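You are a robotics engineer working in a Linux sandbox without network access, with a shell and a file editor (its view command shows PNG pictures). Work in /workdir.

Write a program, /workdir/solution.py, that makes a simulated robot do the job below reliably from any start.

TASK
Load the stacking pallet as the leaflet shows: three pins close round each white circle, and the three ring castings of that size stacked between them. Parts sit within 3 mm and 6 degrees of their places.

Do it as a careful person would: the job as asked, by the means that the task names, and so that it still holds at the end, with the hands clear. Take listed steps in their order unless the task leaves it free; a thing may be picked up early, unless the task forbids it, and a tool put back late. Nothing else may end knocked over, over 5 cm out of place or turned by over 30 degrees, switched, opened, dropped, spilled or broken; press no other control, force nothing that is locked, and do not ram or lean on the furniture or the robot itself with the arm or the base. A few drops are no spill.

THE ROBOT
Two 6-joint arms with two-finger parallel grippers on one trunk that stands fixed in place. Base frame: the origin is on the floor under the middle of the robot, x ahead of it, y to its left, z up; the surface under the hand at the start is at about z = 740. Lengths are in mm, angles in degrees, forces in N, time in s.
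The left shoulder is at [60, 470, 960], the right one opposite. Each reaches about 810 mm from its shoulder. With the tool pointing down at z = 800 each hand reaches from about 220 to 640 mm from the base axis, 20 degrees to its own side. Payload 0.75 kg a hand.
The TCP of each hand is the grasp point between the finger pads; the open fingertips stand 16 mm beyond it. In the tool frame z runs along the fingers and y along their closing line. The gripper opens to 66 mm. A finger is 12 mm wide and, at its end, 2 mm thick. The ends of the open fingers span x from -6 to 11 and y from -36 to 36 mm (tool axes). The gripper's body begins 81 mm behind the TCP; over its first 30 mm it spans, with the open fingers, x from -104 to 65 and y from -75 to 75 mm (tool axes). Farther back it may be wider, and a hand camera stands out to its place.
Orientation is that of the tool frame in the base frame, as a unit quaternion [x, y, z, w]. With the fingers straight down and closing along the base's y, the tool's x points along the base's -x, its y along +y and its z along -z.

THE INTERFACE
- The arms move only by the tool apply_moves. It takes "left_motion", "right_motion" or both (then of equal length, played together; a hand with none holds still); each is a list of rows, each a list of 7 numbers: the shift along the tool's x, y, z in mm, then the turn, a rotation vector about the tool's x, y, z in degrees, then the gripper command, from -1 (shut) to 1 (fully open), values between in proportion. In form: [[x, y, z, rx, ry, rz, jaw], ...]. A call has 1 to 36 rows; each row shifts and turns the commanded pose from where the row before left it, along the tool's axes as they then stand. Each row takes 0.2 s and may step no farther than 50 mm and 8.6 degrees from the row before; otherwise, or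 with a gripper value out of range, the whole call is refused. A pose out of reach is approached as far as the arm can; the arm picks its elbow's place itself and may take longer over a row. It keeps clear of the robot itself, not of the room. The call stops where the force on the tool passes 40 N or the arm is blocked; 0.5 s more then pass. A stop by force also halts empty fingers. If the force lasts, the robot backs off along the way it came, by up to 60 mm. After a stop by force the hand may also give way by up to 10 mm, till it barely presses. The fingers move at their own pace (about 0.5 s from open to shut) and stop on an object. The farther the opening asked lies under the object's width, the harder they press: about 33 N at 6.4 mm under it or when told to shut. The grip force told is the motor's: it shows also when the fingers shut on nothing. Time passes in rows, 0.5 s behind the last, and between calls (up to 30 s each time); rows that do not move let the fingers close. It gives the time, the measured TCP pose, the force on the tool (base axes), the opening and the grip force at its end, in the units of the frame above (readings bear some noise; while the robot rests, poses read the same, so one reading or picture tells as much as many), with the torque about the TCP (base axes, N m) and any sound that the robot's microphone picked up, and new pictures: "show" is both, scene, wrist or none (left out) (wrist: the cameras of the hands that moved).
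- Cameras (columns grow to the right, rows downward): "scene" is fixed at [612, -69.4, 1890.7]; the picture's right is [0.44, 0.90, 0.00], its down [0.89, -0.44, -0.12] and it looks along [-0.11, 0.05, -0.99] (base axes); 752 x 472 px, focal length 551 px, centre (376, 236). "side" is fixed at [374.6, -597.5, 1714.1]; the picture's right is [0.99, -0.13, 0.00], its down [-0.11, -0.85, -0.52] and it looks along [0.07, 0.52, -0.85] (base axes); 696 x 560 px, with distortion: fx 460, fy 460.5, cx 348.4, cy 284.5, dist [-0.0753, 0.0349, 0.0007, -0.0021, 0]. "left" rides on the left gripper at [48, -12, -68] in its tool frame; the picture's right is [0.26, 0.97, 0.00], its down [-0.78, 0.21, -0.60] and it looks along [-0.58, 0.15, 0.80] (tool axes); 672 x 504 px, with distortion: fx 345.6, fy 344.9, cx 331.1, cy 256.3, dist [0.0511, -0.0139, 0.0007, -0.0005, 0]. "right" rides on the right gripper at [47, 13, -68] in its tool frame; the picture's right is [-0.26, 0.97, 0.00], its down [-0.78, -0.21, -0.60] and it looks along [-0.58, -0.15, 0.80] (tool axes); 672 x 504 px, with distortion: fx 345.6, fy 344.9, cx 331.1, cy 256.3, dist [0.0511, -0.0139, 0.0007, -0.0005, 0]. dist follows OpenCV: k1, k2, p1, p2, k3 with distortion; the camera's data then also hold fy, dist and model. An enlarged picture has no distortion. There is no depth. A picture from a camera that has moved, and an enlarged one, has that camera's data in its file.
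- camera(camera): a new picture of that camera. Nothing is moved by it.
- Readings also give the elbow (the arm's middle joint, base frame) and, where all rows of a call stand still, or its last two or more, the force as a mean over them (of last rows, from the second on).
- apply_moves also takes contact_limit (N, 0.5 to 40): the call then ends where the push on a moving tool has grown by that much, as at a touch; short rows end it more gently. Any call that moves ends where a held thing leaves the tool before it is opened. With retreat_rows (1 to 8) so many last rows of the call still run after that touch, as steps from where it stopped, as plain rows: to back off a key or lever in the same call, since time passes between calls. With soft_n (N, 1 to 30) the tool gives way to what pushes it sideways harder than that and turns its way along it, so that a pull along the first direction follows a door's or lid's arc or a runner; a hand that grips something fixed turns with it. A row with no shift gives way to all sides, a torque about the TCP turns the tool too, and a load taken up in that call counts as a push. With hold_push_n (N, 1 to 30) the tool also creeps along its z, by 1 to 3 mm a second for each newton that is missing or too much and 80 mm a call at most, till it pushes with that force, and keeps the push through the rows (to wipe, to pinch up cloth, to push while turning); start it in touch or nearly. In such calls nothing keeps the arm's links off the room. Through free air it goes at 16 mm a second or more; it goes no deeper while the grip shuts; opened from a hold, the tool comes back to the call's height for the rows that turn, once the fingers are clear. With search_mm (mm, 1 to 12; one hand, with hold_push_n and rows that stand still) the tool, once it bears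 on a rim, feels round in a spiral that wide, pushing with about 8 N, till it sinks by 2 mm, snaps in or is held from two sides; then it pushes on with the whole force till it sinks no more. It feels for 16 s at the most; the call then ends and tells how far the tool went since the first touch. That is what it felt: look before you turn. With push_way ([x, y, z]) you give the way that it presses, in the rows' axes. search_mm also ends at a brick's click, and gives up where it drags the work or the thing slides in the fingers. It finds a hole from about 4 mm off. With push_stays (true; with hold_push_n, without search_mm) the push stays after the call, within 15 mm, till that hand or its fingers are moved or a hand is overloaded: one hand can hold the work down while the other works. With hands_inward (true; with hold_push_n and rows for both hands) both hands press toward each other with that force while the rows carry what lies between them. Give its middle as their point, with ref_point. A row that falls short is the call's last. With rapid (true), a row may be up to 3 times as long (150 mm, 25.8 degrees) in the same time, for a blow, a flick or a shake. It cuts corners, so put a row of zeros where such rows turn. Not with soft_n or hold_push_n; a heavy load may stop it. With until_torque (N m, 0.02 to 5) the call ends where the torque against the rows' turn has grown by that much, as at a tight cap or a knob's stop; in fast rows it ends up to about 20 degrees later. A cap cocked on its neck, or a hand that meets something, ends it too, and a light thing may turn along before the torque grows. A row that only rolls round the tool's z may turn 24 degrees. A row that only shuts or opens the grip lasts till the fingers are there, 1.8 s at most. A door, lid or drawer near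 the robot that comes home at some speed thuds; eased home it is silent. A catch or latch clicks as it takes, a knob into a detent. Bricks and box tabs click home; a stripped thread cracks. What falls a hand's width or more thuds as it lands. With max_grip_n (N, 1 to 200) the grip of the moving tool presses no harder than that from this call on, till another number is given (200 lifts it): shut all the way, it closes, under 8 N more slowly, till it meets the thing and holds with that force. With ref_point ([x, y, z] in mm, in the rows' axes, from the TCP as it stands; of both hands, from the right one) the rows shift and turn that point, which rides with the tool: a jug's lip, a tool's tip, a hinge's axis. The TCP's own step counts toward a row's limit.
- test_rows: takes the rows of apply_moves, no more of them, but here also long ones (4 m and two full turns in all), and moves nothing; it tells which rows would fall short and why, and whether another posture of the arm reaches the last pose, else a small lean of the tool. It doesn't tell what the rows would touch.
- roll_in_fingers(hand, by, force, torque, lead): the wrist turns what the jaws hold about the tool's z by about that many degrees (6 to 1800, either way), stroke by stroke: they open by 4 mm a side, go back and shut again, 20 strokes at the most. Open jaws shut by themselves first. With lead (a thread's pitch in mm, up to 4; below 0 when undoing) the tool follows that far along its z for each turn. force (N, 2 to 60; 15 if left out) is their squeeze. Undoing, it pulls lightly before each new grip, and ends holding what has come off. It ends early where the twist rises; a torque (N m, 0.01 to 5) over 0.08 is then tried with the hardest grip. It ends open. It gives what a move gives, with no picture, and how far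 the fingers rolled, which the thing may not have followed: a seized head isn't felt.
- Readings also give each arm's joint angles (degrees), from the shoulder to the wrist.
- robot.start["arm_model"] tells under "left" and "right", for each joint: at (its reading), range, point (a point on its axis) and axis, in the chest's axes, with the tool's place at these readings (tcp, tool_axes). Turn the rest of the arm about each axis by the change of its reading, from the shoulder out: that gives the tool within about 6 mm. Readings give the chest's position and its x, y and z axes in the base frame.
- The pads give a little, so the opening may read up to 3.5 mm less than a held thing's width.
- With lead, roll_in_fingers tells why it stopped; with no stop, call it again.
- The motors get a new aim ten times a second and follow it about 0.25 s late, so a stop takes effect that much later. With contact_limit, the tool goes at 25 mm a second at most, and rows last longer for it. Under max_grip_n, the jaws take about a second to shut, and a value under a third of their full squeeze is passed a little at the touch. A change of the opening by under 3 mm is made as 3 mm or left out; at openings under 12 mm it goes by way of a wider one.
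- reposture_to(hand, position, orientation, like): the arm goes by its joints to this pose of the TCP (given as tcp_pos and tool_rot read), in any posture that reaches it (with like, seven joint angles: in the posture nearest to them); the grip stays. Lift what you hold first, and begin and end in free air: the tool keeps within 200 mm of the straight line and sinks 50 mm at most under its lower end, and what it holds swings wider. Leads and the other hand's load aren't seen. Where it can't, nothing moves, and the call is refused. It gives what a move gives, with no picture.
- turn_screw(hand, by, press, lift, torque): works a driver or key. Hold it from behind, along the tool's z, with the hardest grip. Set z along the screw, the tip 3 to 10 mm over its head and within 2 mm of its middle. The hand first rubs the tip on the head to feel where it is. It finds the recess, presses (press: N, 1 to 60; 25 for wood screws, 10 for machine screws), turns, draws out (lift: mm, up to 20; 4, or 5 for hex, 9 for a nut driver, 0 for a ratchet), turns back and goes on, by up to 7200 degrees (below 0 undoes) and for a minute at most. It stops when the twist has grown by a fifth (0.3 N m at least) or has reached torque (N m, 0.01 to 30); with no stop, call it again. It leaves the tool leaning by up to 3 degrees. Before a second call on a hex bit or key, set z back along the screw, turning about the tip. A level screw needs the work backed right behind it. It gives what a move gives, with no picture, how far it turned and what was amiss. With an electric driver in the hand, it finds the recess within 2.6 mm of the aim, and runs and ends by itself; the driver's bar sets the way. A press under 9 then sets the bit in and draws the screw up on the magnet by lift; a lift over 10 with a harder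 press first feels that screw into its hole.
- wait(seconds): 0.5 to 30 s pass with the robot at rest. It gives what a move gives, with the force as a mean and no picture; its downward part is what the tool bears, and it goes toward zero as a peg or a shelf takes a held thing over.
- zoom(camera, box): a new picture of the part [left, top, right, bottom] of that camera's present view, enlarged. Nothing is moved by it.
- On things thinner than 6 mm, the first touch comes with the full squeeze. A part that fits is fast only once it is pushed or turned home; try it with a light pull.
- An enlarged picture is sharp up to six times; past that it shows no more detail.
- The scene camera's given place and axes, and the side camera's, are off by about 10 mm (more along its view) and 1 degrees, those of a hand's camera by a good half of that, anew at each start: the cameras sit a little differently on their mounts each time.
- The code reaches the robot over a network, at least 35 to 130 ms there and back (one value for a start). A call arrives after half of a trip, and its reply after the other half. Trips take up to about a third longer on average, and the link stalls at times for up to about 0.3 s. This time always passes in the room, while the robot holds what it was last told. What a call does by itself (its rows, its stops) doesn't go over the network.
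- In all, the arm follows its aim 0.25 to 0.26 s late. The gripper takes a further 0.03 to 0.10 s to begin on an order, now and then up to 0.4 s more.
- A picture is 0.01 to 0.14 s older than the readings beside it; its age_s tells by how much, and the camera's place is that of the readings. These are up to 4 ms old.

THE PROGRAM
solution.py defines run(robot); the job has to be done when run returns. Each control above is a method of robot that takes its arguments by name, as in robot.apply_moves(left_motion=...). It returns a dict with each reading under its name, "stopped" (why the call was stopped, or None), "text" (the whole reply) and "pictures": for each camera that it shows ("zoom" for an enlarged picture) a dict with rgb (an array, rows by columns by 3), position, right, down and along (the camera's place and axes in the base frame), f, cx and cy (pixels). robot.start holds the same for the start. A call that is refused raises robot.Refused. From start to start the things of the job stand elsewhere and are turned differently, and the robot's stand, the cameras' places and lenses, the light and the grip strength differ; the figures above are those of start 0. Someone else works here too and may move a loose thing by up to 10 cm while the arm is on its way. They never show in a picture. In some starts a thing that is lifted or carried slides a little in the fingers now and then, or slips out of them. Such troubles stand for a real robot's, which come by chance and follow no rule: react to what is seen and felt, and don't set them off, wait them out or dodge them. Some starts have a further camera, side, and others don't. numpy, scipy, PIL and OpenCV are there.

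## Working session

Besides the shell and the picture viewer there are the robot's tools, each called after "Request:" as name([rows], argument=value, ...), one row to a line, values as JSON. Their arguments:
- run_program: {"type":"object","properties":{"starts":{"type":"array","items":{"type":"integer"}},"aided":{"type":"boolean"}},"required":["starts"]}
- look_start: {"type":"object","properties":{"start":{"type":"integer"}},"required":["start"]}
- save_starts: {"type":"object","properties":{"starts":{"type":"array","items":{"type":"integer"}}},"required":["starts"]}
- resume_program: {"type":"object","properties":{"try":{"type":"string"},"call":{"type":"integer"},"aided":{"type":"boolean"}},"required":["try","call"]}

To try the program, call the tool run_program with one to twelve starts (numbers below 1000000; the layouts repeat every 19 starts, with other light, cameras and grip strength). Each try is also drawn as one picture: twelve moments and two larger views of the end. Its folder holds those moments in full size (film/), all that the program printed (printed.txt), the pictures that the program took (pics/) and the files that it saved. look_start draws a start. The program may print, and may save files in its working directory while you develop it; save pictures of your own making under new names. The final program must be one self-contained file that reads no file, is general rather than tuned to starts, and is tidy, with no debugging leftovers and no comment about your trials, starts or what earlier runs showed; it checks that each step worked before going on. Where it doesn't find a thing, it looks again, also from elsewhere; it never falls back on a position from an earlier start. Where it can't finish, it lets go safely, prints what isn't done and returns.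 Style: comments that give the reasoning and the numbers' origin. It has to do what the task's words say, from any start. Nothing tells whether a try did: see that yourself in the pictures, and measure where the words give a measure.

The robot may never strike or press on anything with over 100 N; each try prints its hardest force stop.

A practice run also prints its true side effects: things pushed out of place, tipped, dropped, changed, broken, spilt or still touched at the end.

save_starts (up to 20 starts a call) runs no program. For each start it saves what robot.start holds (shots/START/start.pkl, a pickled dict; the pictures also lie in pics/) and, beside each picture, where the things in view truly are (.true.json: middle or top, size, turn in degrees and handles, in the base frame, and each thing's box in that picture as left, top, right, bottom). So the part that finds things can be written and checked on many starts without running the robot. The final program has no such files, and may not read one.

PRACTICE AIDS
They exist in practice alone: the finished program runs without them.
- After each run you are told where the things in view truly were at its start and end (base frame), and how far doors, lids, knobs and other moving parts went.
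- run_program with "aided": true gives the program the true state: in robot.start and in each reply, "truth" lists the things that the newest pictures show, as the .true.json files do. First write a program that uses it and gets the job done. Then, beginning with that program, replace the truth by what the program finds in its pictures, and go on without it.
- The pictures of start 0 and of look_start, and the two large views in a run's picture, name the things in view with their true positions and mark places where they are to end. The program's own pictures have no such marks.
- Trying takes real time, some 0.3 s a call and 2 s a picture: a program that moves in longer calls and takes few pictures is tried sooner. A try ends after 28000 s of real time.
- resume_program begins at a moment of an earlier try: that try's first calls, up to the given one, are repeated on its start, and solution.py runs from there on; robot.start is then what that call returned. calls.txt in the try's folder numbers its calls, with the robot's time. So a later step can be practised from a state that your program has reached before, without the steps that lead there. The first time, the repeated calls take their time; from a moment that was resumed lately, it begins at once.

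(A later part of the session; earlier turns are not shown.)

```bash
cd /workdir && cat job.py | sed -n 1,420p
```

```text
# ----------------------------------------------------------------------------
# The bench: what stands where, kept up to date from pictures.
# ----------------------------------------------------------------------------

# A place where a part is or is to be. Its kind, and what `at` then holds:
#   "block", "pallet": the hole's number      "free": the middle of the top (a ring, or a pin on its spigot)
#   "stack": circle and level                 "lying": the middle of a pin's top, its heading and its lean
Site = namedtuple("Site", "kind at")

HOLE_SITES = [Site("pallet", k) for k in range(len(HOLES))] + [Site("block", k) for k in range(len(BLOCK_HOLES))]

# The leaflet's order: the pins round circles 1, 2 and 3, then the large, medium and small rings.
STEPS = [(PIN, site) for site in HOLE_SITES[:9]]
STEPS += [(ring, Site("stack", (ring.size, level))) for ring in RINGS for level in range(3)]

PIN_MIDDLE = -Z * PIN_LENGTH / 2


def yaw_of(T):
    return np.arctan2(T[1, 0], T[0, 0])


def lying_site(middle, heading, lean=np.pi / 2):
    return Site("lying", (*(middle - apply(leaning(heading, lean), PIN_MIDDLE)), heading, lean))


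class Bench:
    def __init__(self, robot, arms):
        self.robot, self.arms = robot, arms
        self.pallet = self.block = None
        self.mounts = {}  # the fixed cameras' poses in the pallet's frame
        self.things = [(PIN, site) for site in HOLE_SITES if site.kind == "block"]  # (part, site) of all that isn't in a hand
        self.lost = []  # where the pins that aren't accounted for were last

    def place_of(self, site):
        """The middle of the top of a part at this site."""
        if site.kind == "block":
            return apply(self.block, BLOCK_HOLES[site.at] + Z * PIN_ABOVE)
        if site.kind == "pallet":
            return apply(self.pallet, HOLES[site.at] + Z * PIN_ABOVE)
        if site.kind == "stack":
            return apply(self.pallet, CIRCLES[site.at[0]] + Z * RING_H * (site.at[1] + 1))
        return np.array(site.at[:3])

    def pose_of(self, site):
        return shift(self.place_of(site)) @ (leaning(*site.at[3:]) if site.kind == "lying" else np.eye(4))

    def middle_of(self, site):
        """The middle of a pin at this site."""
        return apply(self.pose_of(site), PIN_MIDDLE)

    def empty_holes(self):
        return [site for site in HOLE_SITES if (PIN, site) not in self.things]

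    def floor(self, point):
        """The height of the mat, the pallet, the block or a ring under this point."""
        tops = [T[2, 3] for T, box in ((self.pallet, PALLET_BOX), (self.block, BLOCK_BOX)) if box_gap(apply(inv(T), point)[:2], box) == 0]
        tops += [self.place_of(site)[2] for part, site in self.things
                 if part is not PIN and part.bore < norm((point - self.place_of(site))[:2]) < part.radius]
        return max(tops, default=TABLE_Z)

    def ground(self, without=None):
        pins, rings = [], []
        for part, site in self.things:
            if site == without:
                continue
            if site.kind == "lying":
                pins += list(apply(self.pose_of(site), np.outer(np.arange(4, PIN_LENGTH, 7), -Z)) + Z * PIN_R)
            elif part is PIN:
                pins.append(self.place_of(site))
            else:
                rings.append((part, self.place_of(site)))
        clamps = [apply(self.pallet, corners_of([[60, y - 16], [106, y + 16]]) + Z * 14) for y in (-143, 154)]
        trunk = corners_of([[0, -800], [185, 800]]) + Z * (TABLE_Z + 180)  # with the room that the arms keep from it
        return Ground([apply(self.pallet, corners_of(PALLET_BOX)), apply(self.block, corners_of(BLOCK_BOX)), trunk, *clamps], pins, rings)

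    def set_block(self, T):
        """The block looks the same every quarter turn; its holes keep their numbers by the nearest of these."""
        yaw = yaw_of(T)
        if self.block is not None:
            yaw = yaw_of(self.block) + wrap(4 * (yaw - yaw_of(self.block))) / 4
        self.block = flat_pose(*T[:2, 3], TABLE_Z + BLOCK_H, yaw)

    def lose(self, site, message):
        """Strike off the pin at this site; the Trouble returned sets off the search for it."""
        self.things.remove((PIN, site))
        return Trouble(message, self.middle_of(site))

    def clear_for(self, arm):
        for other in self.arms:
            if other is not arm:
                other.park()

    def hide_things(self, pic, camera, but=None, nearer=False):
        """A copy of the picture without what the parts cover, save the one at this site (nearer: only pins before it)."""
        pic = pic.copy()
        reach = norm(self.place_of(but)[:2] - camera[:2, 3]) if nearer else np.inf
        for part, site in self.things:
            if site != but and not (nearer and part is not PIN) and norm(self.place_of(site)[:2] - camera[:2, 3]) - 2 * PIN_R < reach:
                for piece in part.pieces:
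                    pic.hide(apply(inv(camera) @ self.pose_of(site), piece * [1, 1, PIN_ABOVE / PIN_LENGTH if site in HOLE_SITES else 1]))
        return pic

    # -- From afar

    def zoom(self, name, pic, camera, point, half):
        """An enlarged picture that shows `half` mm round a point; None if that is out of view."""
        p = apply(inv(camera), point)
        uv, w = pic.project(p), half * pic.f[0] / p[2]
        if not pic.visible(uv, -w / 2):
            return None
        box = np.r_[np.maximum(uv - w, 0), np.minimum(uv + w, pic.size)].astype(int).tolist()
        return Picture(self.robot.zoom(camera=name, box=box)["pictures"]["zoom"])

    def fixed_camera(self, name, pic):
        """A fixed camera's true pose, from the pallet's holes and circles in an enlarged picture."""
        near = None if name in self.mounts or self.pallet is None else self.zoom(name, pic, pic.pose, self.pallet[:3, 3], 210)
        if near is not None:
            prior = inv(near.pose) @ self.pallet
            T = match_holes(near, prior, spread(2, 20), HOLES)
            if T is not None:
                fit = fit_pallet(near, T, prior, carried(inv(prior), spread(1.5, 25)), HOLES)
                print("  camera", name, fit.hits, round(fit.share, 2))  # DEV
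                if fit.hits > 100:
                    self.mounts[name] = inv(fit.pose)
        return self.pallet @ self.mounts[name] if name in self.mounts else pic.pose

    def fixed_views(self):
        """The fixed cameras' names, pictures and poses, with both arms out of the way."""
        for name in ("scene", "side"):
            if name in self.robot.start["pictures"]:
                self.clear_for(None)
                pic = Picture(self.robot.camera(camera=name)["pictures"][name])
                note("far", None, pic, camera=self.fixed_camera(name, pic), P=self.pallet)  # DEV
                yield name, pic, self.fixed_camera(name, pic)

    def far_views(self):
        """Pictures of the table, each with its camera's pose; the later ones are for what the first one misses."""
        for _, pic, camera in self.fixed_views():
            yield pic, camera
        for arm in self.arms:
            self.clear_for(arm)
            for bearing in -arm.outward * np.array([0, 25, 50]):
                place = arm.shoulder * [1, 1, 0] + around(420, bearing) + Z * (TABLE_Z + 300)
                arm.travel(pose(tool_axes(np.radians(bearing), 0.6), place))
                yield arm.look(), arm.camera

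    def locate_pallet(self):
        for pic, camera in self.far_views():
            self.pallet = find_pallet(pic, camera)
            if self.pallet is not None:
                return
        raise Trouble("the pallet is not to be seen")

    def survey(self):
        """Find the block and the loose rings anew, looking on until all are accounted for."""
        others = [(part, site) for part, site in self.things if part is PIN or site.kind == "stack"]
        stacked = [part.size for part, _ in others if part is not PIN]
        rings, block_seen = [], False
        for pic, camera in self.far_views():
            if self.arms[0].leaflet is None:
                self.arms[0].leaflet = self.arms[1].leaflet = find_leaflet(pic, camera)
            if not block_seen:
                block, score = find_block(pic, camera, [450, 0], 450, self.pallet)
                block_seen = score > 0.6
                if block_seen:
                    self.set_block(block)
            rings += [(size, p) for size, p in find_rings(pic, camera) if all(norm(p - q) > 50 for _, q in rings)]
            print("  survey", round(score, 2), [(size, *p[:2].round().tolist()) for size, p in rings])  # DEV
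            if block_seen and np.bincount(stacked + [size for size, _ in rings], minlength=3).min() >= 3:
                break
        if self.block is None:
            raise Trouble("the block with the pins is not to be seen")
        self.things = others + [(RINGS[size], Site("free", (*p[:2], TABLE_Z + RING_H))) for size, p in rings]

    # -- By the hands' cameras

    def calibrate(self, arm, anchor):
        """Find the hand's camera by the fingers, and the arm's errors by the pallet.

        anchor: first move the pallet, known to some 20 mm from afar, to where this arm finds it.
        """
        self.clear_for(arm)
        for circle, up, tilt in ((1 - arm.outward, 150, 0.3), (1, 200, 0.45), (1 - arm.outward, 110, 0.5)):
            centre = CIRCLES[int(circle)]
            place = apply(self.pallet, centre)
            heading = arm.bearing(place)
            arm.travel(pose(tool_axes(heading, tilt), place + Z * up - rot(Z * heading) @ X * 60))
            pic = Picture(self.robot.camera(camera=arm.name)["pictures"][arm.name])
            fingers = find_fingers(pic, arm.opening, arm.eye)
            if fingers.share < 0.6:
                continue
            arm.eye = fingers.pose
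            hide_fingers(pic, arm.eye, arm.opening)
            prior, doubt = inv(arm.camera) @ self.pallet, spread(3, 25)
            T = match_holes(pic, prior, doubt, HOLES)
            fit = None if T is None else fit_pallet(pic, T, prior, doubt, HOLES)
            print("first", arm.name, round(fingers.share, 2), fit and (fit.hits, round(fit.share, 2)))  # DEV
            note("first", arm, pic, P=self.pallet)  # DEV
            if fit is not None and fit.share > 0.6 and fit.hits > 120:
                if anchor:
                    self.pallet = shift((apply(arm.camera @ fit.pose, centre) - place) * [1, 1, 0]) @ self.pallet
                arm.doubt(self.pallet)
                arm.learn(self.pallet, fit)
                return
        raise Trouble("the %s hand's camera does not find its fingers and the pallet" % arm.name)

    def near_views(self, point, turns):
        """Pictures of a place by the hand that gets there most easily, turned so far from the arm's heading; each with its arm."""
        for turn in np.radians(turns):
            views = [(arm, arm.overview(point, arm.bearing(point) + turn, tilt)) for arm in self.arms for tilt in (0.15, 0.35, 0.55)]
            strains = [arm.strain(arm.to_read(T)) + arm.into_leaflet(T) + (norm(T[:3, 3] - point) - 160) / 200 for arm, T in views]
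            if min(strains) < 1.3:
                arm, T = views[np.argmin(strains)]
                self.clear_for(arm)
                arm.jaw = MAX_OPENING
                arm.travel(T)
                pic = arm.look()
                self.see_holder(arm, pic, point)
                yield arm, pic

    def see_held(self, arm, pic):
        """Measure how the part sits in the fingers."""
        fit = find_held_pin(pic, arm.eye, arm.hold) if arm.part is PIN else find_held_ring(pic, arm.eye, arm.part.size, arm.hold)
        d = difference(arm.eye @ inv(arm.hold), fit.pose)  # DEV
        print("  held", fit.hits, round(fit.share, 2), np.degrees(d[:2]), d[3:], "SLID" * int(norm(d[3:]) > 4))  # DEV
        note("held", arm, pic, hold=arm.hold, part=arm.part.name, fit=fit.pose, truth=TRUTH[0])  # DEV
        if fit.share > 0.6:
            arm.hold = inv(fit.pose) @ arm.eye

    def see_pallet(self, arm, pic):
        """Correct the arm's pose by the pallet; False if that isn't seen."""
        pic = self.hide_things(pic, arm.camera)
        for piece in arm.part.pieces if arm.part is not None else []:
            pic.hide(apply(arm.eye @ inv(arm.hold), piece))
        holes = HOLES[[site.at for site in self.empty_holes() if site.kind == "pallet"]]
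        prior, doubt = inv(arm.camera) @ self.pallet, 4 * arm.doubt(self.pallet)
        T = match_holes(pic, prior, doubt, holes)
        fit = fit_pallet(pic, prior if T is None else T, prior, doubt, holes, (14, 7, 3, 2) if T is None else (6, 3, 2))
        seen = fit.share > 0.55 and fit.hits > 25
        before = arm.tool  # DEV
        if seen:
            arm.learn(self.pallet, fit)
        d = difference(before, arm.tool)  # DEV
        print("  pallet", T is not None, fit.hits, round(fit.share, 2), np.degrees(d[:3]), d[3:])  # DEV
        note("pallet", arm, pic, P=self.pallet, hold=arm.hold, part=arm.part and arm.part.name, free=np.packbits(pic.free), prior=prior, doubt=doubt, holes=holes)  # DEV
        return seen

    def see_block(self, arm, pic, search):
        """Correct the block's pose and the arm's by the block's edges; with `search` also if it has been moved."""
        pic = self.hide_things(pic, arm.camera)
        top = corners_of(PALLET_BOX)
        pic.hide(apply(inv(arm.camera) @ self.pallet, np.vstack([top, top - Z * PALLET_H])), 8)
        loose = spread(np.array([0.05, 0.05, 2 if search else 0.3]), np.array([5, 5, 0.2]) if search else np.array([0.5, 0.5, 0.2]))
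        guess = self.block
        for _ in range(1 + search):
            prior = inv(arm.camera) @ guess
            fit = fit_block(pic, prior, prior, 4 * arm.doubt(guess) + loose, (24, 12, 5, 2.5) if search else (10, 5, 2.5))
            note("block", arm, pic, B=guess)  # DEV
            print("  block", fit.hits, round(fit.share, 2), end=" ")  # DEV
            if fit.share > 0.75 and fit.hits > (22 if search else 15):
                arm.learn(guess, fit, loose)
                old = self.block  # DEV
                self.set_block(arm.camera @ fit.pose)
                d = difference(old, self.block)  # DEV
                print(np.degrees(d[2:3]), d[3:5])  # DEV
                return True
            guess = find_block(pic, arm.camera, self.block[:3, 3], 40, self.pallet)[0]
        return False

    def see_holder(self, arm, pic, point):
        """Correct the arm's pose by the pallet and the block, where they are near this point."""
        if box_gap(apply(inv(self.pallet), point)[:2], PALLET_BOX) < 60:
            self.see_pallet(arm, pic)
        if box_gap(apply(inv(self.block), point)[:2], BLOCK_BOX) < 30:
            self.see_block(arm, pic, True)

    def see_pin(self, arm, pic, site):
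        """Whether a pin is seen standing in this hole, within 3 mm and 5 degrees."""
        prior = inv(arm.camera) @ self.pose_of(site)
        pic = self.hide_things(pic, arm.camera, site, nearer=True)
        fit = fit_pin(pic, prior, prior, spread(np.array([1, 1, 0.1]), np.array([1, 1, 3])), (8, 5, 2.5), False)
        d = difference(prior, fit.pose)
        print("  pin", fit.hits, round(fit.share, 2), np.degrees(d[:2]), d[3:])  # DEV
        note("pin", arm, pic, place=self.place_of(site))  # DEV
        return fit.share > 0.5 and norm(d[3:5]) < 3 and abs(d[5]) < 4.5 and norm(d[:2]) < np.radians(5)

    def go_by_pin(self, arm, pic, site):
        """Correct the arm's pose by the pin in this hole, where too little of the holder shows; False if no pin is seen."""
        place, play = self.pose_of(site), spread(np.array([1, 1, 0.05]), 0.7)
        prior = inv(arm.camera) @ place
        pic = self.hide_things(pic, arm.camera, site, nearer=True)
        T = search_pin(pic, prior, [1, 1, 0.1], [2.5, 2.5, 2], False).pose
        fit = fit_pin(pic, T, prior, 4 * arm.doubt(place) + play, (4, 2.5), False)
        d = difference(prior, fit.pose)  # DEV
        print("  by pin", fit.hits, round(fit.share, 2), np.degrees(d[:2]), d[3:])  # DEV
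        note("bypin", arm, pic, place=self.place_of(site))  # DEV
        seen = fit.share > 0.6 and fit.hits > 25
        if seen:
            arm.learn(place, fit, play)
        return seen

    def see_ring(self, arm, pic, part, site, search):
        """Find a loose ring again, with `search` up to 150 mm from its site; returns its new site, or None."""
        pic = self.hide_things(pic, arm.camera, site)
        place = self.pose_of(site)
        loose = spread(0.05, np.array([6, 6, 0.2]) if search else np.array([1, 1, 0.2]))
        doubt = 4 * arm.doubt(place) + loose
        guesses = [place]
        if search:
            guesses = ring_candidates(pic, arm.camera, *(np.arange(c - 190, c + 190, 2.0) for c in site.at[:2]), part.size) + guesses
        for guess in sorted(guesses, key=lambda guess: norm((guess - place)[:3, 3]) + 15 * (guess is place)):
            prior = inv(arm.camera) @ guess
            fit = fit_ring(pic, prior, part.size, prior, doubt, (16, 8, 4, 2.5))
            if fit.share > 0.6 and fit.hits > 30:
                arm.learn(guess, fit, loose)
                d = difference(place, arm.camera @ fit.pose)  # DEV
                print("  ring", fit.hits, round(fit.share, 2), np.degrees(d[:2]), d[3:])  # DEV
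                note("ring", arm, pic, size=part.size, place=(arm.camera @ fit.pose)[:3, 3])  # DEV
                return Site("free", (*(arm.camera @ fit.pose)[:2, 3], guess[2, 3]))
            print("  no ring", fit.hits, round(fit.share, 2))  # DEV
        note("noring", arm, pic, size=part.size, place=self.place_of(site))  # DEV
        return None

    def see_source(self, arm, part, site, search):
        """Find the part that is to be picked up; returns its site. search: it is not yet known to within 3 mm."""
        pic = arm.look()
        if site in HOLE_SITES:
            holder_seen = self.see_block(arm, pic, search) if site.kind == "block" else self.see_pallet(arm, pic)
            if search and not holder_seen:
                raise Trouble("the %s is not where it was" % site.kind)
            seen = site if search or holder_seen and self.see_pin(arm, pic, site) or self.go_by_pin(arm, pic, site) else None
        elif part is PIN:
            self.see_holder(arm, pic, self.place_of(site))
            seen = self.see_loose_pin(arm, pic, site, search)
        else:
            seen = self.see_ring(arm, pic, part, site, search)
        if seen is None:
            message = "the %s is not where it was" % part.name
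            raise self.lose(site, message) if part is PIN else Trouble(message)
        self.things[self.things.index((part, site))] = (part, seen)
        return seen

    def views_of(self, arm, site):
        """Pictures of a site on the pallet, from where this hand is and then from other sides; each with its arm."""
        pic = arm.look()
        self.see_pallet(arm, pic)
        return chain([(arm, pic)], self.near_views(self.place_of(site), (0, 40)))

    def see_stacked(self, views, part, site):
        """How far to the side of its place a stacked ring lies; None if no view shows it level and at its height."""
        for arm, pic in views:
            prior = inv(arm.camera) @ self.pose_of(site)
            pic = self.hide_things(pic, arm.camera, site, nearer=True)
            fit = find_stacked_ring(pic, prior, part.size)
            d = difference(prior, fit.pose)
            print("  placed", fit.hits, round(fit.share, 2), np.degrees(d[:2]), d[3:])  # DEV
            note("placed", arm, pic, part=part.name, place=self.place_of(site), P=self.pallet, free=np.packbits(pic.free))  # DEV
            if fit.share > 0.6 and fit.hits > 25 and abs(d[5]) < 3 and norm(d[:2]) < np.radians(4):
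                return d[3:] * [1, 1, 0]
        return None

    # -- Pins that have fallen: they end in a hole, standing on their spigot, or lying.

    def grounded(self, point, camera, height):
        """A picture tells a pin's distance only to 4 mm: slide its point along the line of sight to this height over the floor."""
        sight = point - camera[:3, 3]
        return point + sight * (self.floor(point) + height - point[2]) / sight[2]

    def standing_site(self, top, camera):
        sunk = self.grounded(top, camera, PIN_ABOVE)
        for site in self.empty_holes():
            if norm(self.place_of(site) - sunk) < 5 and top[2] < sunk[2] + SPIGOT_LENGTH / 2:
                return site
        return Site("free", tuple(self.grounded(top, camera, PIN_LENGTH)))

    def fallen_site(self, T, camera):
        middle, heading, lean = apply(T, PIN_MIDDLE), np.arctan2(T[1, 2], T[0, 2]), np.arccos(T[2, 2])
        # With an end on the lowest edge about, a ring's, it leans by 13 degrees at least.
        if abs(lean - np.pi / 2) < np.radians(9):
            return lying_site(self.grounded(middle, camera, PIN_R), heading)
        end = apply(T, 2 * PIN_MIDDLE * (lean < np.pi / 2))
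        return lying_site(middle + self.grounded(end, camera, SPIGOT_R) - end, heading, lean)

    def search_lying(self, pic, camera, site):
        """Fit a pin that lies about here, either way round: flat, or leaning if there is an edge under it."""
        middle, heading = self.middle_of(site), site.at[3]
        floors = [self.floor(middle + around(r, np.degrees(heading))) for r in range(-42, 43, 7)]
        fits = []
        for slope in np.radians([0, 22, -22, 45, -45] if max(floors) > min(floors) else [0]):
            z = min(floors) + SPIGOT_R + abs(np.sin(slope)) * PIN_LENGTH / 2 if slope else self.floor(middle) + PIN_R
            for lean in (np.pi / 2 + slope, -np.pi / 2 + slope):
                prior = inv(camera) @ self.pose_of(lying_site(np.r_[middle[:2], z], heading, lean))
                fit = search_pin(pic, prior, [5, 7 if slope else 0.7, 0.1], [4, 7, 6], True)
                print("    slope %.0f" % np.degrees(slope), fit.hits, round(fit.share, 2), "%.0f" % np.degrees(np.arccos((camera @ fit.pose)[2, 2])))  # DEV
                fits.append((fit.hits - 5 * bool(slope), fit))
        return max(fits, key=lambda fit: fit[0])[1]

    def see_loose_pin(self, arm, pic, site, search):
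        """Find a pin again that is in no hole; returns its new site, or None."""
        pic = self.hide_things(pic, arm.camera, site)
        prior = inv(arm.camera) @ self.pose_of(site)
        if site.kind == "free":
            fit = search_pin(pic, prior, [1, 1, 0.1], [5, 5, 2] if search else [2.5, 2.5, 2], False)
        elif search:
            fit = self.search_lying(pic, arm.camera, site)
        else:
            fit = search_pin(pic, prior, [2, 0.7 if site.at[4] == np.pi / 2 else 3, 0.1], [3, 3, 3], True)
        T = arm.camera @ fit.pose
        print("  loose", site.kind, fit.hits, round(fit.share, 2), T[:3, 3], T[:3, 3] - self.place_of(site), "lean %.0f" % np.degrees(np.arccos(T[2, 2])))  # DEV
        note("loose", arm, pic, site=tuple(site), fit=fit.pose, search=search, P=self.pallet, B=self.block, truth=TRUTH[0], free=np.packbits(pic.free))  # DEV
        if site.kind == "lying":
            return self.fallen_site(T, arm.camera) if fit.share > 0.55 and fit.hits > 25 else None
        top = self.grounded(T[:3, 3], arm.camera, PIN_LENGTH)
        return Site("free", tuple(top)) if fit.share > 0.66 and fit.hits > 20 and abs(top[2] - T[2, 3]) < 7 else None

    def near_guesses(self, points):
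        """From afar a standing pin is only a speck, so a hand's camera looks for it, some 70 mm round each point."""
```

```bash
cd /workdir && sed -n 420,892p job.py
```

```text
        """From afar a standing pin is only a speck, so a hand's camera looks for it, some 70 mm round each point."""
        for point in points:
            for arm, pic in self.near_views(np.r_[point[:2], PINS_TOP_Z - 30], (0, 50, -50)):
                pic, camera = self.hide_things(pic, arm.camera), arm.camera
                top = np.r_[point[:2], PINS_TOP_Z + 4]  # amid the heights that its top may have
                fit = max((search_pin(pic, inv(camera) @ shift(top + offset), [1, 1, 0.1], [20, 20, 9], False)
                           for offset in [0 * X, *around(45, range(0, 360, 60))]), key=lambda fit: fit.hits * fit.share)
                print("  standing?", fit.hits, round(fit.share, 2), (camera @ fit.pose)[:3, 3])  # DEV
                note("standing", arm, pic, top=top, fit=fit.pose, truth=TRUTH[0], free=np.packbits(pic.free))  # DEV
                guesses = [(fit.share, self.standing_site((camera @ fit.pose)[:3, 3], camera))] * (fit.share > 0.66 and fit.hits > 20)
                guesses += [(fit.share, self.fallen_site(fit.pose, camera)) for fit in find_lying_pins(pic, camera, point, self.floor)]
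                yield from [site for _, site in sorted(guesses, reverse=True)[:2]]

    def far_guesses(self, points):
        """The fixed cameras show a lying pin in an enlarged picture of 160 mm round each point."""
        for name, pic, camera in self.fixed_views():
            for point in points:
                self.clear_for(None)
                near = self.zoom(name, pic, camera, np.r_[point[:2], TABLE_Z], 160)
                if near is not None:
                    fits = find_lying_pins(self.hide_things(near, camera), camera, point, self.floor)
                    note("lying", None, near, camera=camera, point=point, truth=TRUTH[0], P=self.pallet, B=self.block)  # DEV
                    yield from [self.fallen_site(fit.pose, camera) for fit in fits[:2]]

    def confirmed(self, guess):
        """The site of the pin that a hand's camera, looking from another side, finds at this guess; or None."""
        middle = self.middle_of(guess)
        for arm, pic in self.near_views(middle, (25, -25)):
            if guess in HOLE_SITES and self.see_pin(arm, self.hide_things(pic, arm.camera), guess):
                return guess
            site = None if guess in HOLE_SITES else self.see_loose_pin(arm, pic, guess, True)
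            if site is not None and norm(self.middle_of(site) - middle) < (25 if site.kind == "lying" else 9):
                return site
        return None

    def find_lost_pins(self):
        """Look where they were last, then all over the table: a pin that lies may roll far."""
        table = [np.array([x, y, TABLE_Z]) for x in range(300, 900, 220) for y in range(-550, 551, 220)]
        table.sort(key=lambda point: norm(point - self.lost[-1]))
        holders = [self.block[:3, 3], *apply(self.pallet, CIRCLES)]
        for guess in chain(self.far_guesses(self.lost), self.near_guesses(self.lost), self.far_guesses(table), self.near_guesses(holders)):
            # A picture may show a pin once more that has been found since it was taken.
            if any(norm(self.middle_of(guess) - self.middle_of(site)) < 10 for part, site in self.things if part is PIN):
                continue
            site = self.confirmed(guess)
            print("GUESS", guess.kind, np.array(guess.at), "->", site and (site.kind, np.array(site.at)))  # DEV
            if site is not None:
                self.things.append((PIN, site))
                self.lost = sorted(self.lost, key=lambda point: norm(point - self.place_of(site)))[1:]
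                if not self.lost:
                    return


# ----------------------------------------------------------------------------
# The job
# ----------------------------------------------------------------------------

Move = namedtuple("Move", "cost arm hold source target")

RELAY_COST = 2.0  # of setting a part down on the way for the other hand or another hold, in a stance's terms
MOST_MOVES, MOST_SETBACKS = 24, 11  # in one step; a fallen pin takes up to four moves


class Job:
    def __init__(self, robot):
        self.arms = [Arm(robot, "left"), Arm(robot, "right")]
        self.bench = Bench(robot, self.arms)
        self.setbacks = 0  # in the present step

    # -- Planning

    def lying_pose(self, site, hold):
        """A lying pin's pose, rolled so that this hold comes from above."""
        return self.bench.pose_of(site) @ flat_pose(0, 0, 0, np.pi * (tilt_of(hold) < 0))

    def gap(self, site, picking):
        if site.kind == "stack":
            return RELEASE_GAP + 2 * picking
        return LYING_GAP if site.kind == "lying" else PICK_GAP if picking or site.kind == "free" else RELEASE_GAP

    def stance(self, arm, ground, part, hold, site, picking, most_strain):
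        openings = (part.opening(hold), part.opening(hold, self.gap(site, picking)))
        # Between the pins the fingers may not get right down: a ring is let fall the rest, or taken by its upper half.
        may_drop = (9.0 if picking else 20.0) if site.kind == "stack" else 0.0 if picking or part is PIN else 5.0
        place = self.lying_pose(site, hold) if site.kind == "lying" else self.bench.place_of(site)
        return best_stance(arm, ground, hold, place, openings, may_drop, most_strain, max(self.setbacks - 1, 0))

    def costs(self, part, holds, site, picking):
        """The cost of a stance at this site, for each arm and each hold."""
        ground = self.bench.ground(site)
        # Only after a setback is an arm taken to the very end of its reach.
        most_strain = 1.38 if self.setbacks else 1.3
        return np.array([[self.stance(arm, ground, part, hold, site, picking, most_strain).cost for hold, _ in holds] for arm in self.arms])

    def spots(self, radius, near, count):
        """So many places on the mat with this much room, the nearest to a point first, well within an arm's reach."""
        ground, found = self.bench.ground(), []
        grid = [np.array([x, y, TABLE_Z]) for x in range(280, 660, 25) for y in range(-500, 501, 25)]
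        for spot in sorted(grid, key=lambda spot: norm(spot - near)):
            in_reach = any(380 < norm((spot - arm.shoulder)[:2]) < 640 for arm in self.arms)
            if len(found) < count and in_reach and all(norm(spot - other) > 60 for other in found) and ground.is_free(spot[:2], radius):
                found.append(spot)
        return found

    def rests(self, part):
        """Where a part can wait between the arms: a pin in a spare hole, a ring on the mat in front of the pallet."""
        if part is PIN:
            return [site for site in self.bench.empty_holes() if site.kind == "pallet" and (PIN, site) not in STEPS]
        return [Site("free", tuple(spot + Z * RING_H)) for spot in self.spots(part.radius + 10, apply(self.bench.pallet, -X * 150), 8)]

    def mat_rests(self, near):
        """Where a pin can be stood on the mat, and where and which way it can be laid down."""
        spots = self.spots(50, near, 8)
        return ([Site("free", tuple(spot + Z * PIN_LENGTH)) for spot in spots],
                [lying_site(spot + Z * PIN_R, heading) for spot in spots[:4] for heading in np.radians(np.arange(0, 360, 45))])

    def route(self, part, holds, sources, targets, rests):
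        """The first move on the easiest way from any source to any target, straight or by one of the rests, with the whole way's cost."""
        own = np.array([cost for _, cost in holds])

        def cheapest(taking, putting):
            moves = [Move(np.inf, None, None, None, None)]
            for (source, first), (target, second) in product(taking.items(), putting.items()):
                cost = first + second + own
                arm, hold = np.unravel_index(cost.argmin(), cost.shape)
                moves.append(Move(cost[arm, hold], self.arms[arm], holds[hold][0], source, target))
            return min(moves, key=lambda move: move.cost)

        taking = {site: self.costs(part, holds, site, True) for site in sources}
        if all(np.isinf(cost).all() for cost in taking.values()):
            return cheapest({}, {})
        placing = {site: self.costs(part, holds, site, False) for site in targets}
        move = cheapest(taking, placing)
        for rest in rests if move.cost > RELAY_COST + 1 else []:
            there = {rest: self.costs(part, holds, rest, True)}
            first = cheapest(taking, there)
            whole = first.cost + RELAY_COST + cheapest(there, placing).cost
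            if whole < move.cost:
                move = first._replace(cost=whole)
        return move

    def options(self, part, target):
        """Moves toward having such a part at the target: first to stand up what lies, then with what is on its way, then with the rest."""
        sites = [site for thing, site in self.bench.things if thing is part and (thing, site) not in STEPS]
        for site in sites:
            if site.kind == "lying":
                yield self.route(PIN, LYING_HOLDS, [site], *self.mat_rests(self.bench.place_of(site)))
        for kind in ("free", "pallet", "block"):
            yield self.route(part, part.holds, [site for site in sites if site.kind == kind], [target], self.rests(part))

    def next_move(self, part, target):
        for move in self.options(part, target):
            if np.isfinite(move.cost):
                print("plan", part.name, target.at, "cost %.1f" % move.cost, move.arm.name, "tilt %.0f" % np.degrees(tilt_of(move.hold)), "depth %.0f" % -apply(move.hold, GRIP_POINT)[2], move.source.kind, np.array(move.source.at), "->", move.target.kind, np.array(move.target.at))  # DEV
                return move
        self.setbacks += 3  # this is worth fewer tries than other troubles
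        raise Trouble("no %s is to be seen that a hand has room and reach to bring to its place" % part.name)

    def turned(self, arm, part, hold, site, picking):
        """The part's pose at the site, turned to the arm's best heading; and how far above it the hand must stop."""
        stance = self.stance(arm, self.bench.ground(site), part, hold, site, picking, 1.45)
        if np.isinf(stance.cost):
            raise Trouble("the %s hand has no room or reach for the %s" % (arm.name, part.name))
        return stance.place, stance.drop

    # -- Handling

    def pick(self, arm, part, hold, site):
        """Take the part up; False if it has been moved so far that the plan is to be made anew."""
        bench = self.bench
        bench.clear_for(arm)
        arm.jaw = MAX_OPENING
        place = self.turned(arm, part, hold, site, True)[0]
        arm.travel(arm.overview(bench.block[:3, 3], yaw_of(place), min(tilt_of(hold), 0.45)) if site.kind == "block" else arm.backed(place @ hold))
        site = bench.see_source(arm, part, site, True)
        if norm(bench.place_of(site) - place[:3, 3]) > 30:
            return False

        # Look again from just above: the arm's errors change over the last hand's width.
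        arm.jaw = part.opening(hold, self.gap(site, True))
        place = self.turned(arm, part, hold, site, True)[0]
        arm.travel(shift(Z * (34 if part is PIN else 26)) @ place @ hold)
        site = bench.see_source(arm, part, site, False)
        place = self.lying_pose(site, hold) if site.kind == "lying" else pose(place[:3, :3], bench.place_of(site))
        # The arm's height is unsure by 3 mm, so for what lies flat the fingertips go down until they rest lightly beside it.
        if site.kind == "lying" and site.at[4] == np.pi / 2:
            arm.settle(shift(Z * 7) @ place @ hold, GRIP_POINT, 1.5, 8, 3)
            arm.touch_down(place @ hold)
        elif part is PIN:
            arm.settle(place @ hold, GRIP_POINT, 1.0, 8)
        else:
            # With only 3 mm to spare on either side, fingers that span the ring come in along their length.
            arm.settle(shift(Z * 7) @ place @ hold if part.by_wall(hold) else place @ hold @ shift(-Z * 18), GRIP_POINT, 1.5, 8, 3)
            arm.line(shift(-Z * 3) @ place @ hold, 4, free=False)
        self.close_on(arm, part, hold, site, place)

        gripped = arm.tool
        arm.line(shift(Z * 30) @ gripped, 6, free=False)
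        print("  lifted", arm.opening, arm.tool[:3, 3] - gripped[:3, 3])  # DEV
        if arm.tool[2, 3] < gripped[2, 3] + 15:
            # A pin that cants in its hole only wedges harder when pulled.
            arm.line(shift(-Z * 3) @ gripped, 4, free=False)
            self.release(arm, site)
            raise Trouble("the %s sticks" % part.name)
        arm.retrim()
        bench.see_held(arm, arm.look())
        dev_drop(self, arm)  # DEV
        return True

    def close_on(self, arm, part, hold, site, place):
        print("  grip at", place[:3, :3].T @ arm.offset(place @ hold, GRIP_POINT))  # DEV
        arm.grip(0)
        if abs(arm.opening - part.opening(hold)) > 5:
            print("  opening", arm.opening)  # DEV
            arm.grip(part.opening(hold, self.gap(site, True)))
            message = "the fingers did not close on the %s" % part.name
            raise self.bench.lose(site, message) if part is PIN else Trouble(message)
        self.bench.things.remove((part, site))
        arm.part, arm.hold = part, inv(place) @ arm.tool
        # Closing has drawn hand and part together along the closing line.
        arm.hold[1, 3] += apply(hold, GRIP_POINT)[1] - apply(arm.hold, GRIP_POINT)[1]

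    def sight(self, arm):
        """Measure the held part and the pallet in one picture."""
        pic = arm.look()
        self.bench.see_held(arm, pic)
        self.bench.see_pallet(arm, pic)

    def bottom(self, arm, place):
        """Where the middle of the held part's underside is, from where it would be at this place."""
        return arm.offset(place @ arm.hold, apply(inv(arm.hold), -Z * arm.part.height))

    def hover(self, arm, place, up):
        arm.settle(shift(Z * up) @ place @ arm.hold, apply(inv(arm.hold), -Z * arm.part.height), 1.2, 4, 3)

    def slide(self, arm, place, command, wanted):
        """Slide the lightly touching part toward `wanted` (mm from the place); returns the new command (likewise)."""
        step = 0.8 * (wanted - self.bottom(arm, place)) * [1, 1, 0]
        goal = np.r_[np.clip((command + step)[:2], -8, 8), command[2]]
        arm.follow([arm.to_read(shift(at) @ place @ arm.hold) for at in np.linspace(command, goal, 4)], free=False)
        return goal

    def insert_pin(self, arm, place):
        """Feel the spigot into the hole below and push the pin home; True if it went in.

        The hole takes the spigot from about 1.2 mm off and the joints' friction makes the hand wander as much.
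        So the spigot is set down lightly (8 mm of the soft arm's command are about 3 N) and slid over the hole.
        """
        mouth = shift(Z * SPIGOT_LENGTH) @ place
        self.hover(arm, mouth, 5)
        # Pressing down makes the arm creep forward by about a millimetre.
        command = -0.8 * place[:3, 0] - 8.5 * Z
        arm.line(shift(command) @ mouth @ arm.hold, 3, free=False)
        for step in range(12):
            now = self.bottom(arm, mouth)
            print("  feel", place[:3, :3].T @ now)  # DEV
            if now[2] > 4:
                return False  # it touched too early: it has slid in the fingers, or stands on something
            # On the hole's chamfer the spigot reads down to 2.8 mm deep. The full push comes only once it goes on sinking.
            if now[2] < -3.3:
                arm.line(shift([*now[:2] / 2, -14]) @ mouth @ arm.hold, 4, free=False)
                print("  push", place[:3, :3].T @ self.bottom(arm, mouth))  # DEV
                if self.bottom(arm, mouth)[2] < -7:
                    arm.line(shift([*now[:2] / 2, -5]) @ place @ arm.hold, 4, free=False)
                    print("  home", place[:3, :3].T @ self.bottom(arm, mouth))  # DEV
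                    return self.bottom(arm, mouth)[2] < -10
            # Aim at the middle first, then on a widening spiral round it.
            command = self.slide(arm, mouth, command, around(0.3 * step, 137.5 * step))
        return False

    def stack_ring(self, arm, place, drop):
        """Lower the ring between the pins, whose cones guide it from 4 mm off, and centre it; True if it went down."""
        mouth = pose(place[:3, :3], [*place[:2, 3], PINS_TOP_Z + RING_H])
        self.hover(arm, mouth, 6)
        print("  over", place[:3, :3].T @ self.bottom(arm, mouth))  # DEV
        arm.line(shift(-Z * 12) @ mouth @ arm.hold, 3, free=False)
        print("  cones", place[:3, :3].T @ self.bottom(arm, mouth))  # DEV
        if self.bottom(arm, mouth)[2] > -4:
            return False
        command = Z * (drop if drop > 2 else -4)
        for _ in range(2):
            arm.line(shift(command) @ place @ arm.hold, 4, free=False)
            print("  down", place[:3, :3].T @ self.bottom(arm, place), round(drop, 1))  # DEV
            if self.bottom(arm, place)[2] < drop + 3:
                break
            command = command - Z * 5
        else:
            return False
        self.centre(arm, place, command)
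        return True

    def centre(self, arm, place, command):
        """Slide the ring to the middle: toward the gaps between the pins it has more play than the 3 mm allowed."""
        for _ in range(5):
            if norm(self.bottom(arm, place)[:2]) < 0.9:
                break
            command = self.slide(arm, place, command, np.zeros(3))
            print("  centre", place[:3, :3].T @ self.bottom(arm, place))  # DEV
        print("  let go", self.bottom(arm, place), command)  # DEV

    def release(self, arm, site):
        self.bench.things.append((arm.part, site))
        before = arm.tool  # DEV
        arm.let_go(arm.part.opening(arm.hold, self.gap(site, False)))
        print("  sprang", arm.offset(before, GRIP_POINT))  # DEV
        arm.line(arm.raised(arm.tool), 10)

    def true_up(self, arm, part, site):
        """Check a stacked ring, and centre it again if letting go has nudged it. The picture tells its place to 0.7 mm."""
        bench = self.bench
        for allowed in (1.8, 1.8, 2.2, 2.5, np.inf):
            off = bench.see_stacked(bench.views_of(arm, site), part, site)
            if off is None:
                # It was felt to go down between the pins, so it is there unless it shows elsewhere.
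                print("NOT SEEN IN PLACE")  # DEV
                bench.survey()
                if sum(thing is part for thing, _ in bench.things) > 3:
                    bench.things.remove((part, site))
                    raise Trouble("the %s is not between its pins" % part.name)
                return
            if norm(off) < allowed:
                break
            move = self.route(part, [entry for entry in part.holds if part.by_wall(entry[0])], [site], [site], [])
            print("RECENTRE", part.name, site.at, off, "cost %.1f" % move.cost)  # DEV
            if np.isinf(move.cost):
                break
            arm = move.arm
            self.shift_ring(arm, part, move.hold, site, off)
        if norm(off) > 3:
            print("Not done: a %s lies %.1f mm from its place" % (part.name, norm(off)))

    def shift_ring(self, arm, part, hold, site, off):
        """Take a stacked ring by its wall, `off` from its place, and slide it there without lifting it."""
        bench = self.bench
        bench.clear_for(arm)
        arm.jaw = part.opening(hold, self.gap(site, True))
        place, drop = self.turned(arm, part, hold, site, True)
        for T in (arm.backed(place @ hold), shift(Z * (drop + 26)) @ place @ hold):
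            arm.travel(T)
            pic = arm.look()
            bench.see_pallet(arm, pic)
        # Seen from here, the arm's own error drops out.
        seen = bench.see_stacked([(arm, pic)], part, site)
        lies = shift(off if seen is None else seen) @ place
        arm.settle(shift(Z * (RING_H + 2)) @ lies @ hold, GRIP_POINT, 1.0, 4)
        arm.line(shift(Z * max(drop, 4)) @ lies @ hold, 3, free=False)
        self.close_on(arm, part, hold, site, lies)
        self.centre(arm, place, self.bottom(arm, place) * [1, 1, 0] - Z * 4)
        self.release(arm, site)

    def set_down(self, arm, site):
        """Set the part down on the mat. That it is there is checked as it is picked up again."""
        arm.travel(shift(Z * 25) @ self.turned(arm, arm.part, arm.hold, site, False)[0] @ arm.hold)
        self.bench.see_held(arm, arm.look())
        place = self.turned(arm, arm.part, arm.hold, site, False)[0]
        self.hover(arm, place, 10)
        arm.touch_down(place @ arm.hold)
        dev_truth(self, arm)  # DEV
        self.release(arm, site)

    def put(self, arm, site):
        """Bring the held part to a site."""
        if site.kind in ("free", "lying"):
            return self.set_down(arm, site)
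        part = arm.part
        place, drop = self.turned(arm, part, arm.hold, site, False)
        # A ring hides much of the pallet; from higher up more of it shows.
        arm.travel(shift(Z * 50 * (part is not PIN)) @ arm.backed(place @ arm.hold))
        self.sight(arm)
        for _ in range(4):
            place, drop = self.turned(arm, part, arm.hold, site, False)
            up = SPIGOT_LENGTH + 12 if part is PIN else PINS_TOP_Z + RING_H + 12 - place[2, 3]
            arm.travel(shift(Z * up) @ place @ arm.hold)
            self.sight(arm)
            if self.insert_pin(arm, place) if part is PIN else self.stack_ring(arm, place, drop):
                break
            print("RETRY")  # DEV
            arm.line(shift(Z * up) @ place @ arm.hold, 6)
            self.sight(arm)
        else:
            raise Trouble("the %s does not go into its place" % part.name)
        self.release(arm, site)
        if part is not PIN:
            self.true_up(arm, part, site)
        elif not any(self.bench.see_pin(*view, site) for view in self.bench.views_of(arm, site)):
            raise self.bench.lose(site, "the pin does not stand in its hole")

    def unload(self, arm):
        """Set down what the hand holds, at the easiest rest."""
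        ground, here = self.bench.ground(), arm.tool[:3, 3]
        rests = {site: 0.0 for site in self.rests(arm.part)}
        if arm.part is PIN:
            for extra, sites in zip((3.0, 6.0), self.mat_rests(here)):
                rests.update(dict.fromkeys(sites, extra))
        for site in rests:
            rests[site] += self.stance(arm, ground, arm.part, arm.hold, site, False, 1.45).cost
        site = min(rests, key=rests.get)
        print("unload", site.kind, np.array(site.at))  # DEV
        self.put(arm, site)

    def recover(self):
        """Empty the hands and find everything anew."""
        for arm in self.arms:
            if arm.part is not None:
                self.unload(arm)
        self.bench.survey()
        if self.bench.lost:
            self.bench.find_lost_pins()

    def fill(self, part, target):
        """One step of the leaflet: bring such a part to the target."""
        self.setbacks, upset = 0, False
        for _ in range(MOST_MOVES):
            try:
                if upset:
                    self.recover()
                    upset = False
                if (part, target) in self.bench.things:
                    return
                move = self.next_move(part, target)
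                if self.pick(move.arm, part, move.hold, move.source):
                    self.put(move.arm, move.target)
            except Trouble as trouble:
                print("Setback:", trouble)
                self.setbacks, upset = self.setbacks + 1, True
                if trouble.lost_at is not None:
                    self.bench.lost.append(trouble.lost_at)
                if self.setbacks > MOST_SETBACKS:
                    break
        raise Trouble("no %s came to its place" % part.name)

    def work(self):
        self.bench.locate_pallet()
        for arm in self.arms:
            self.bench.calibrate(arm, arm is self.arms[0])
        self.bench.survey()
        for part, target in STEPS:
            self.fill(part, target)

    def lay_down_here(self, arm):
        """The last resort for a part that has found no rest: lower it until it bears on something, and only then open."""
        start = arm.tool
        for depth in np.arange(8, arm.lowest(start) - TABLE_Z + 24, 8):
            arm.line(shift(-Z * depth) @ start, 4, free=False)
            if arm.tool[2, 3] - start[2, 3] + depth > 8:
                break
        arm.let_go(arm.part.opening(arm.hold, RELEASE_GAP))

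    def finish(self):
        """Empty the hands, take them clear of the work, and tell what is not done."""
        for arm in self.arms:
            for action in (self.unload, self.lay_down_here):
                with suppress(Trouble):
                    if arm.part is not None:
                        action(arm)
            # A stop on the way up leaves the arm backed off, so a second try starts from free air.
            for _ in range(2):
                with suppress(Trouble):
                    arm.park()
        for part, site in STEPS:
            if (part, site) not in self.bench.things:
                print("Not done: a %s is missing at circle %d" % (part.name, 1 + (site.at // 3 if part is PIN else site.at[0])))


def run(robot):
    dev_start(robot)  # DEV
    job = Job(robot)
    try:
        job.work()
    except Trouble as trouble:
        print("Stopped:", trouble)
    job.finish()
    print("END", sum(step in job.bench.things for step in STEPS))  # DEV
```

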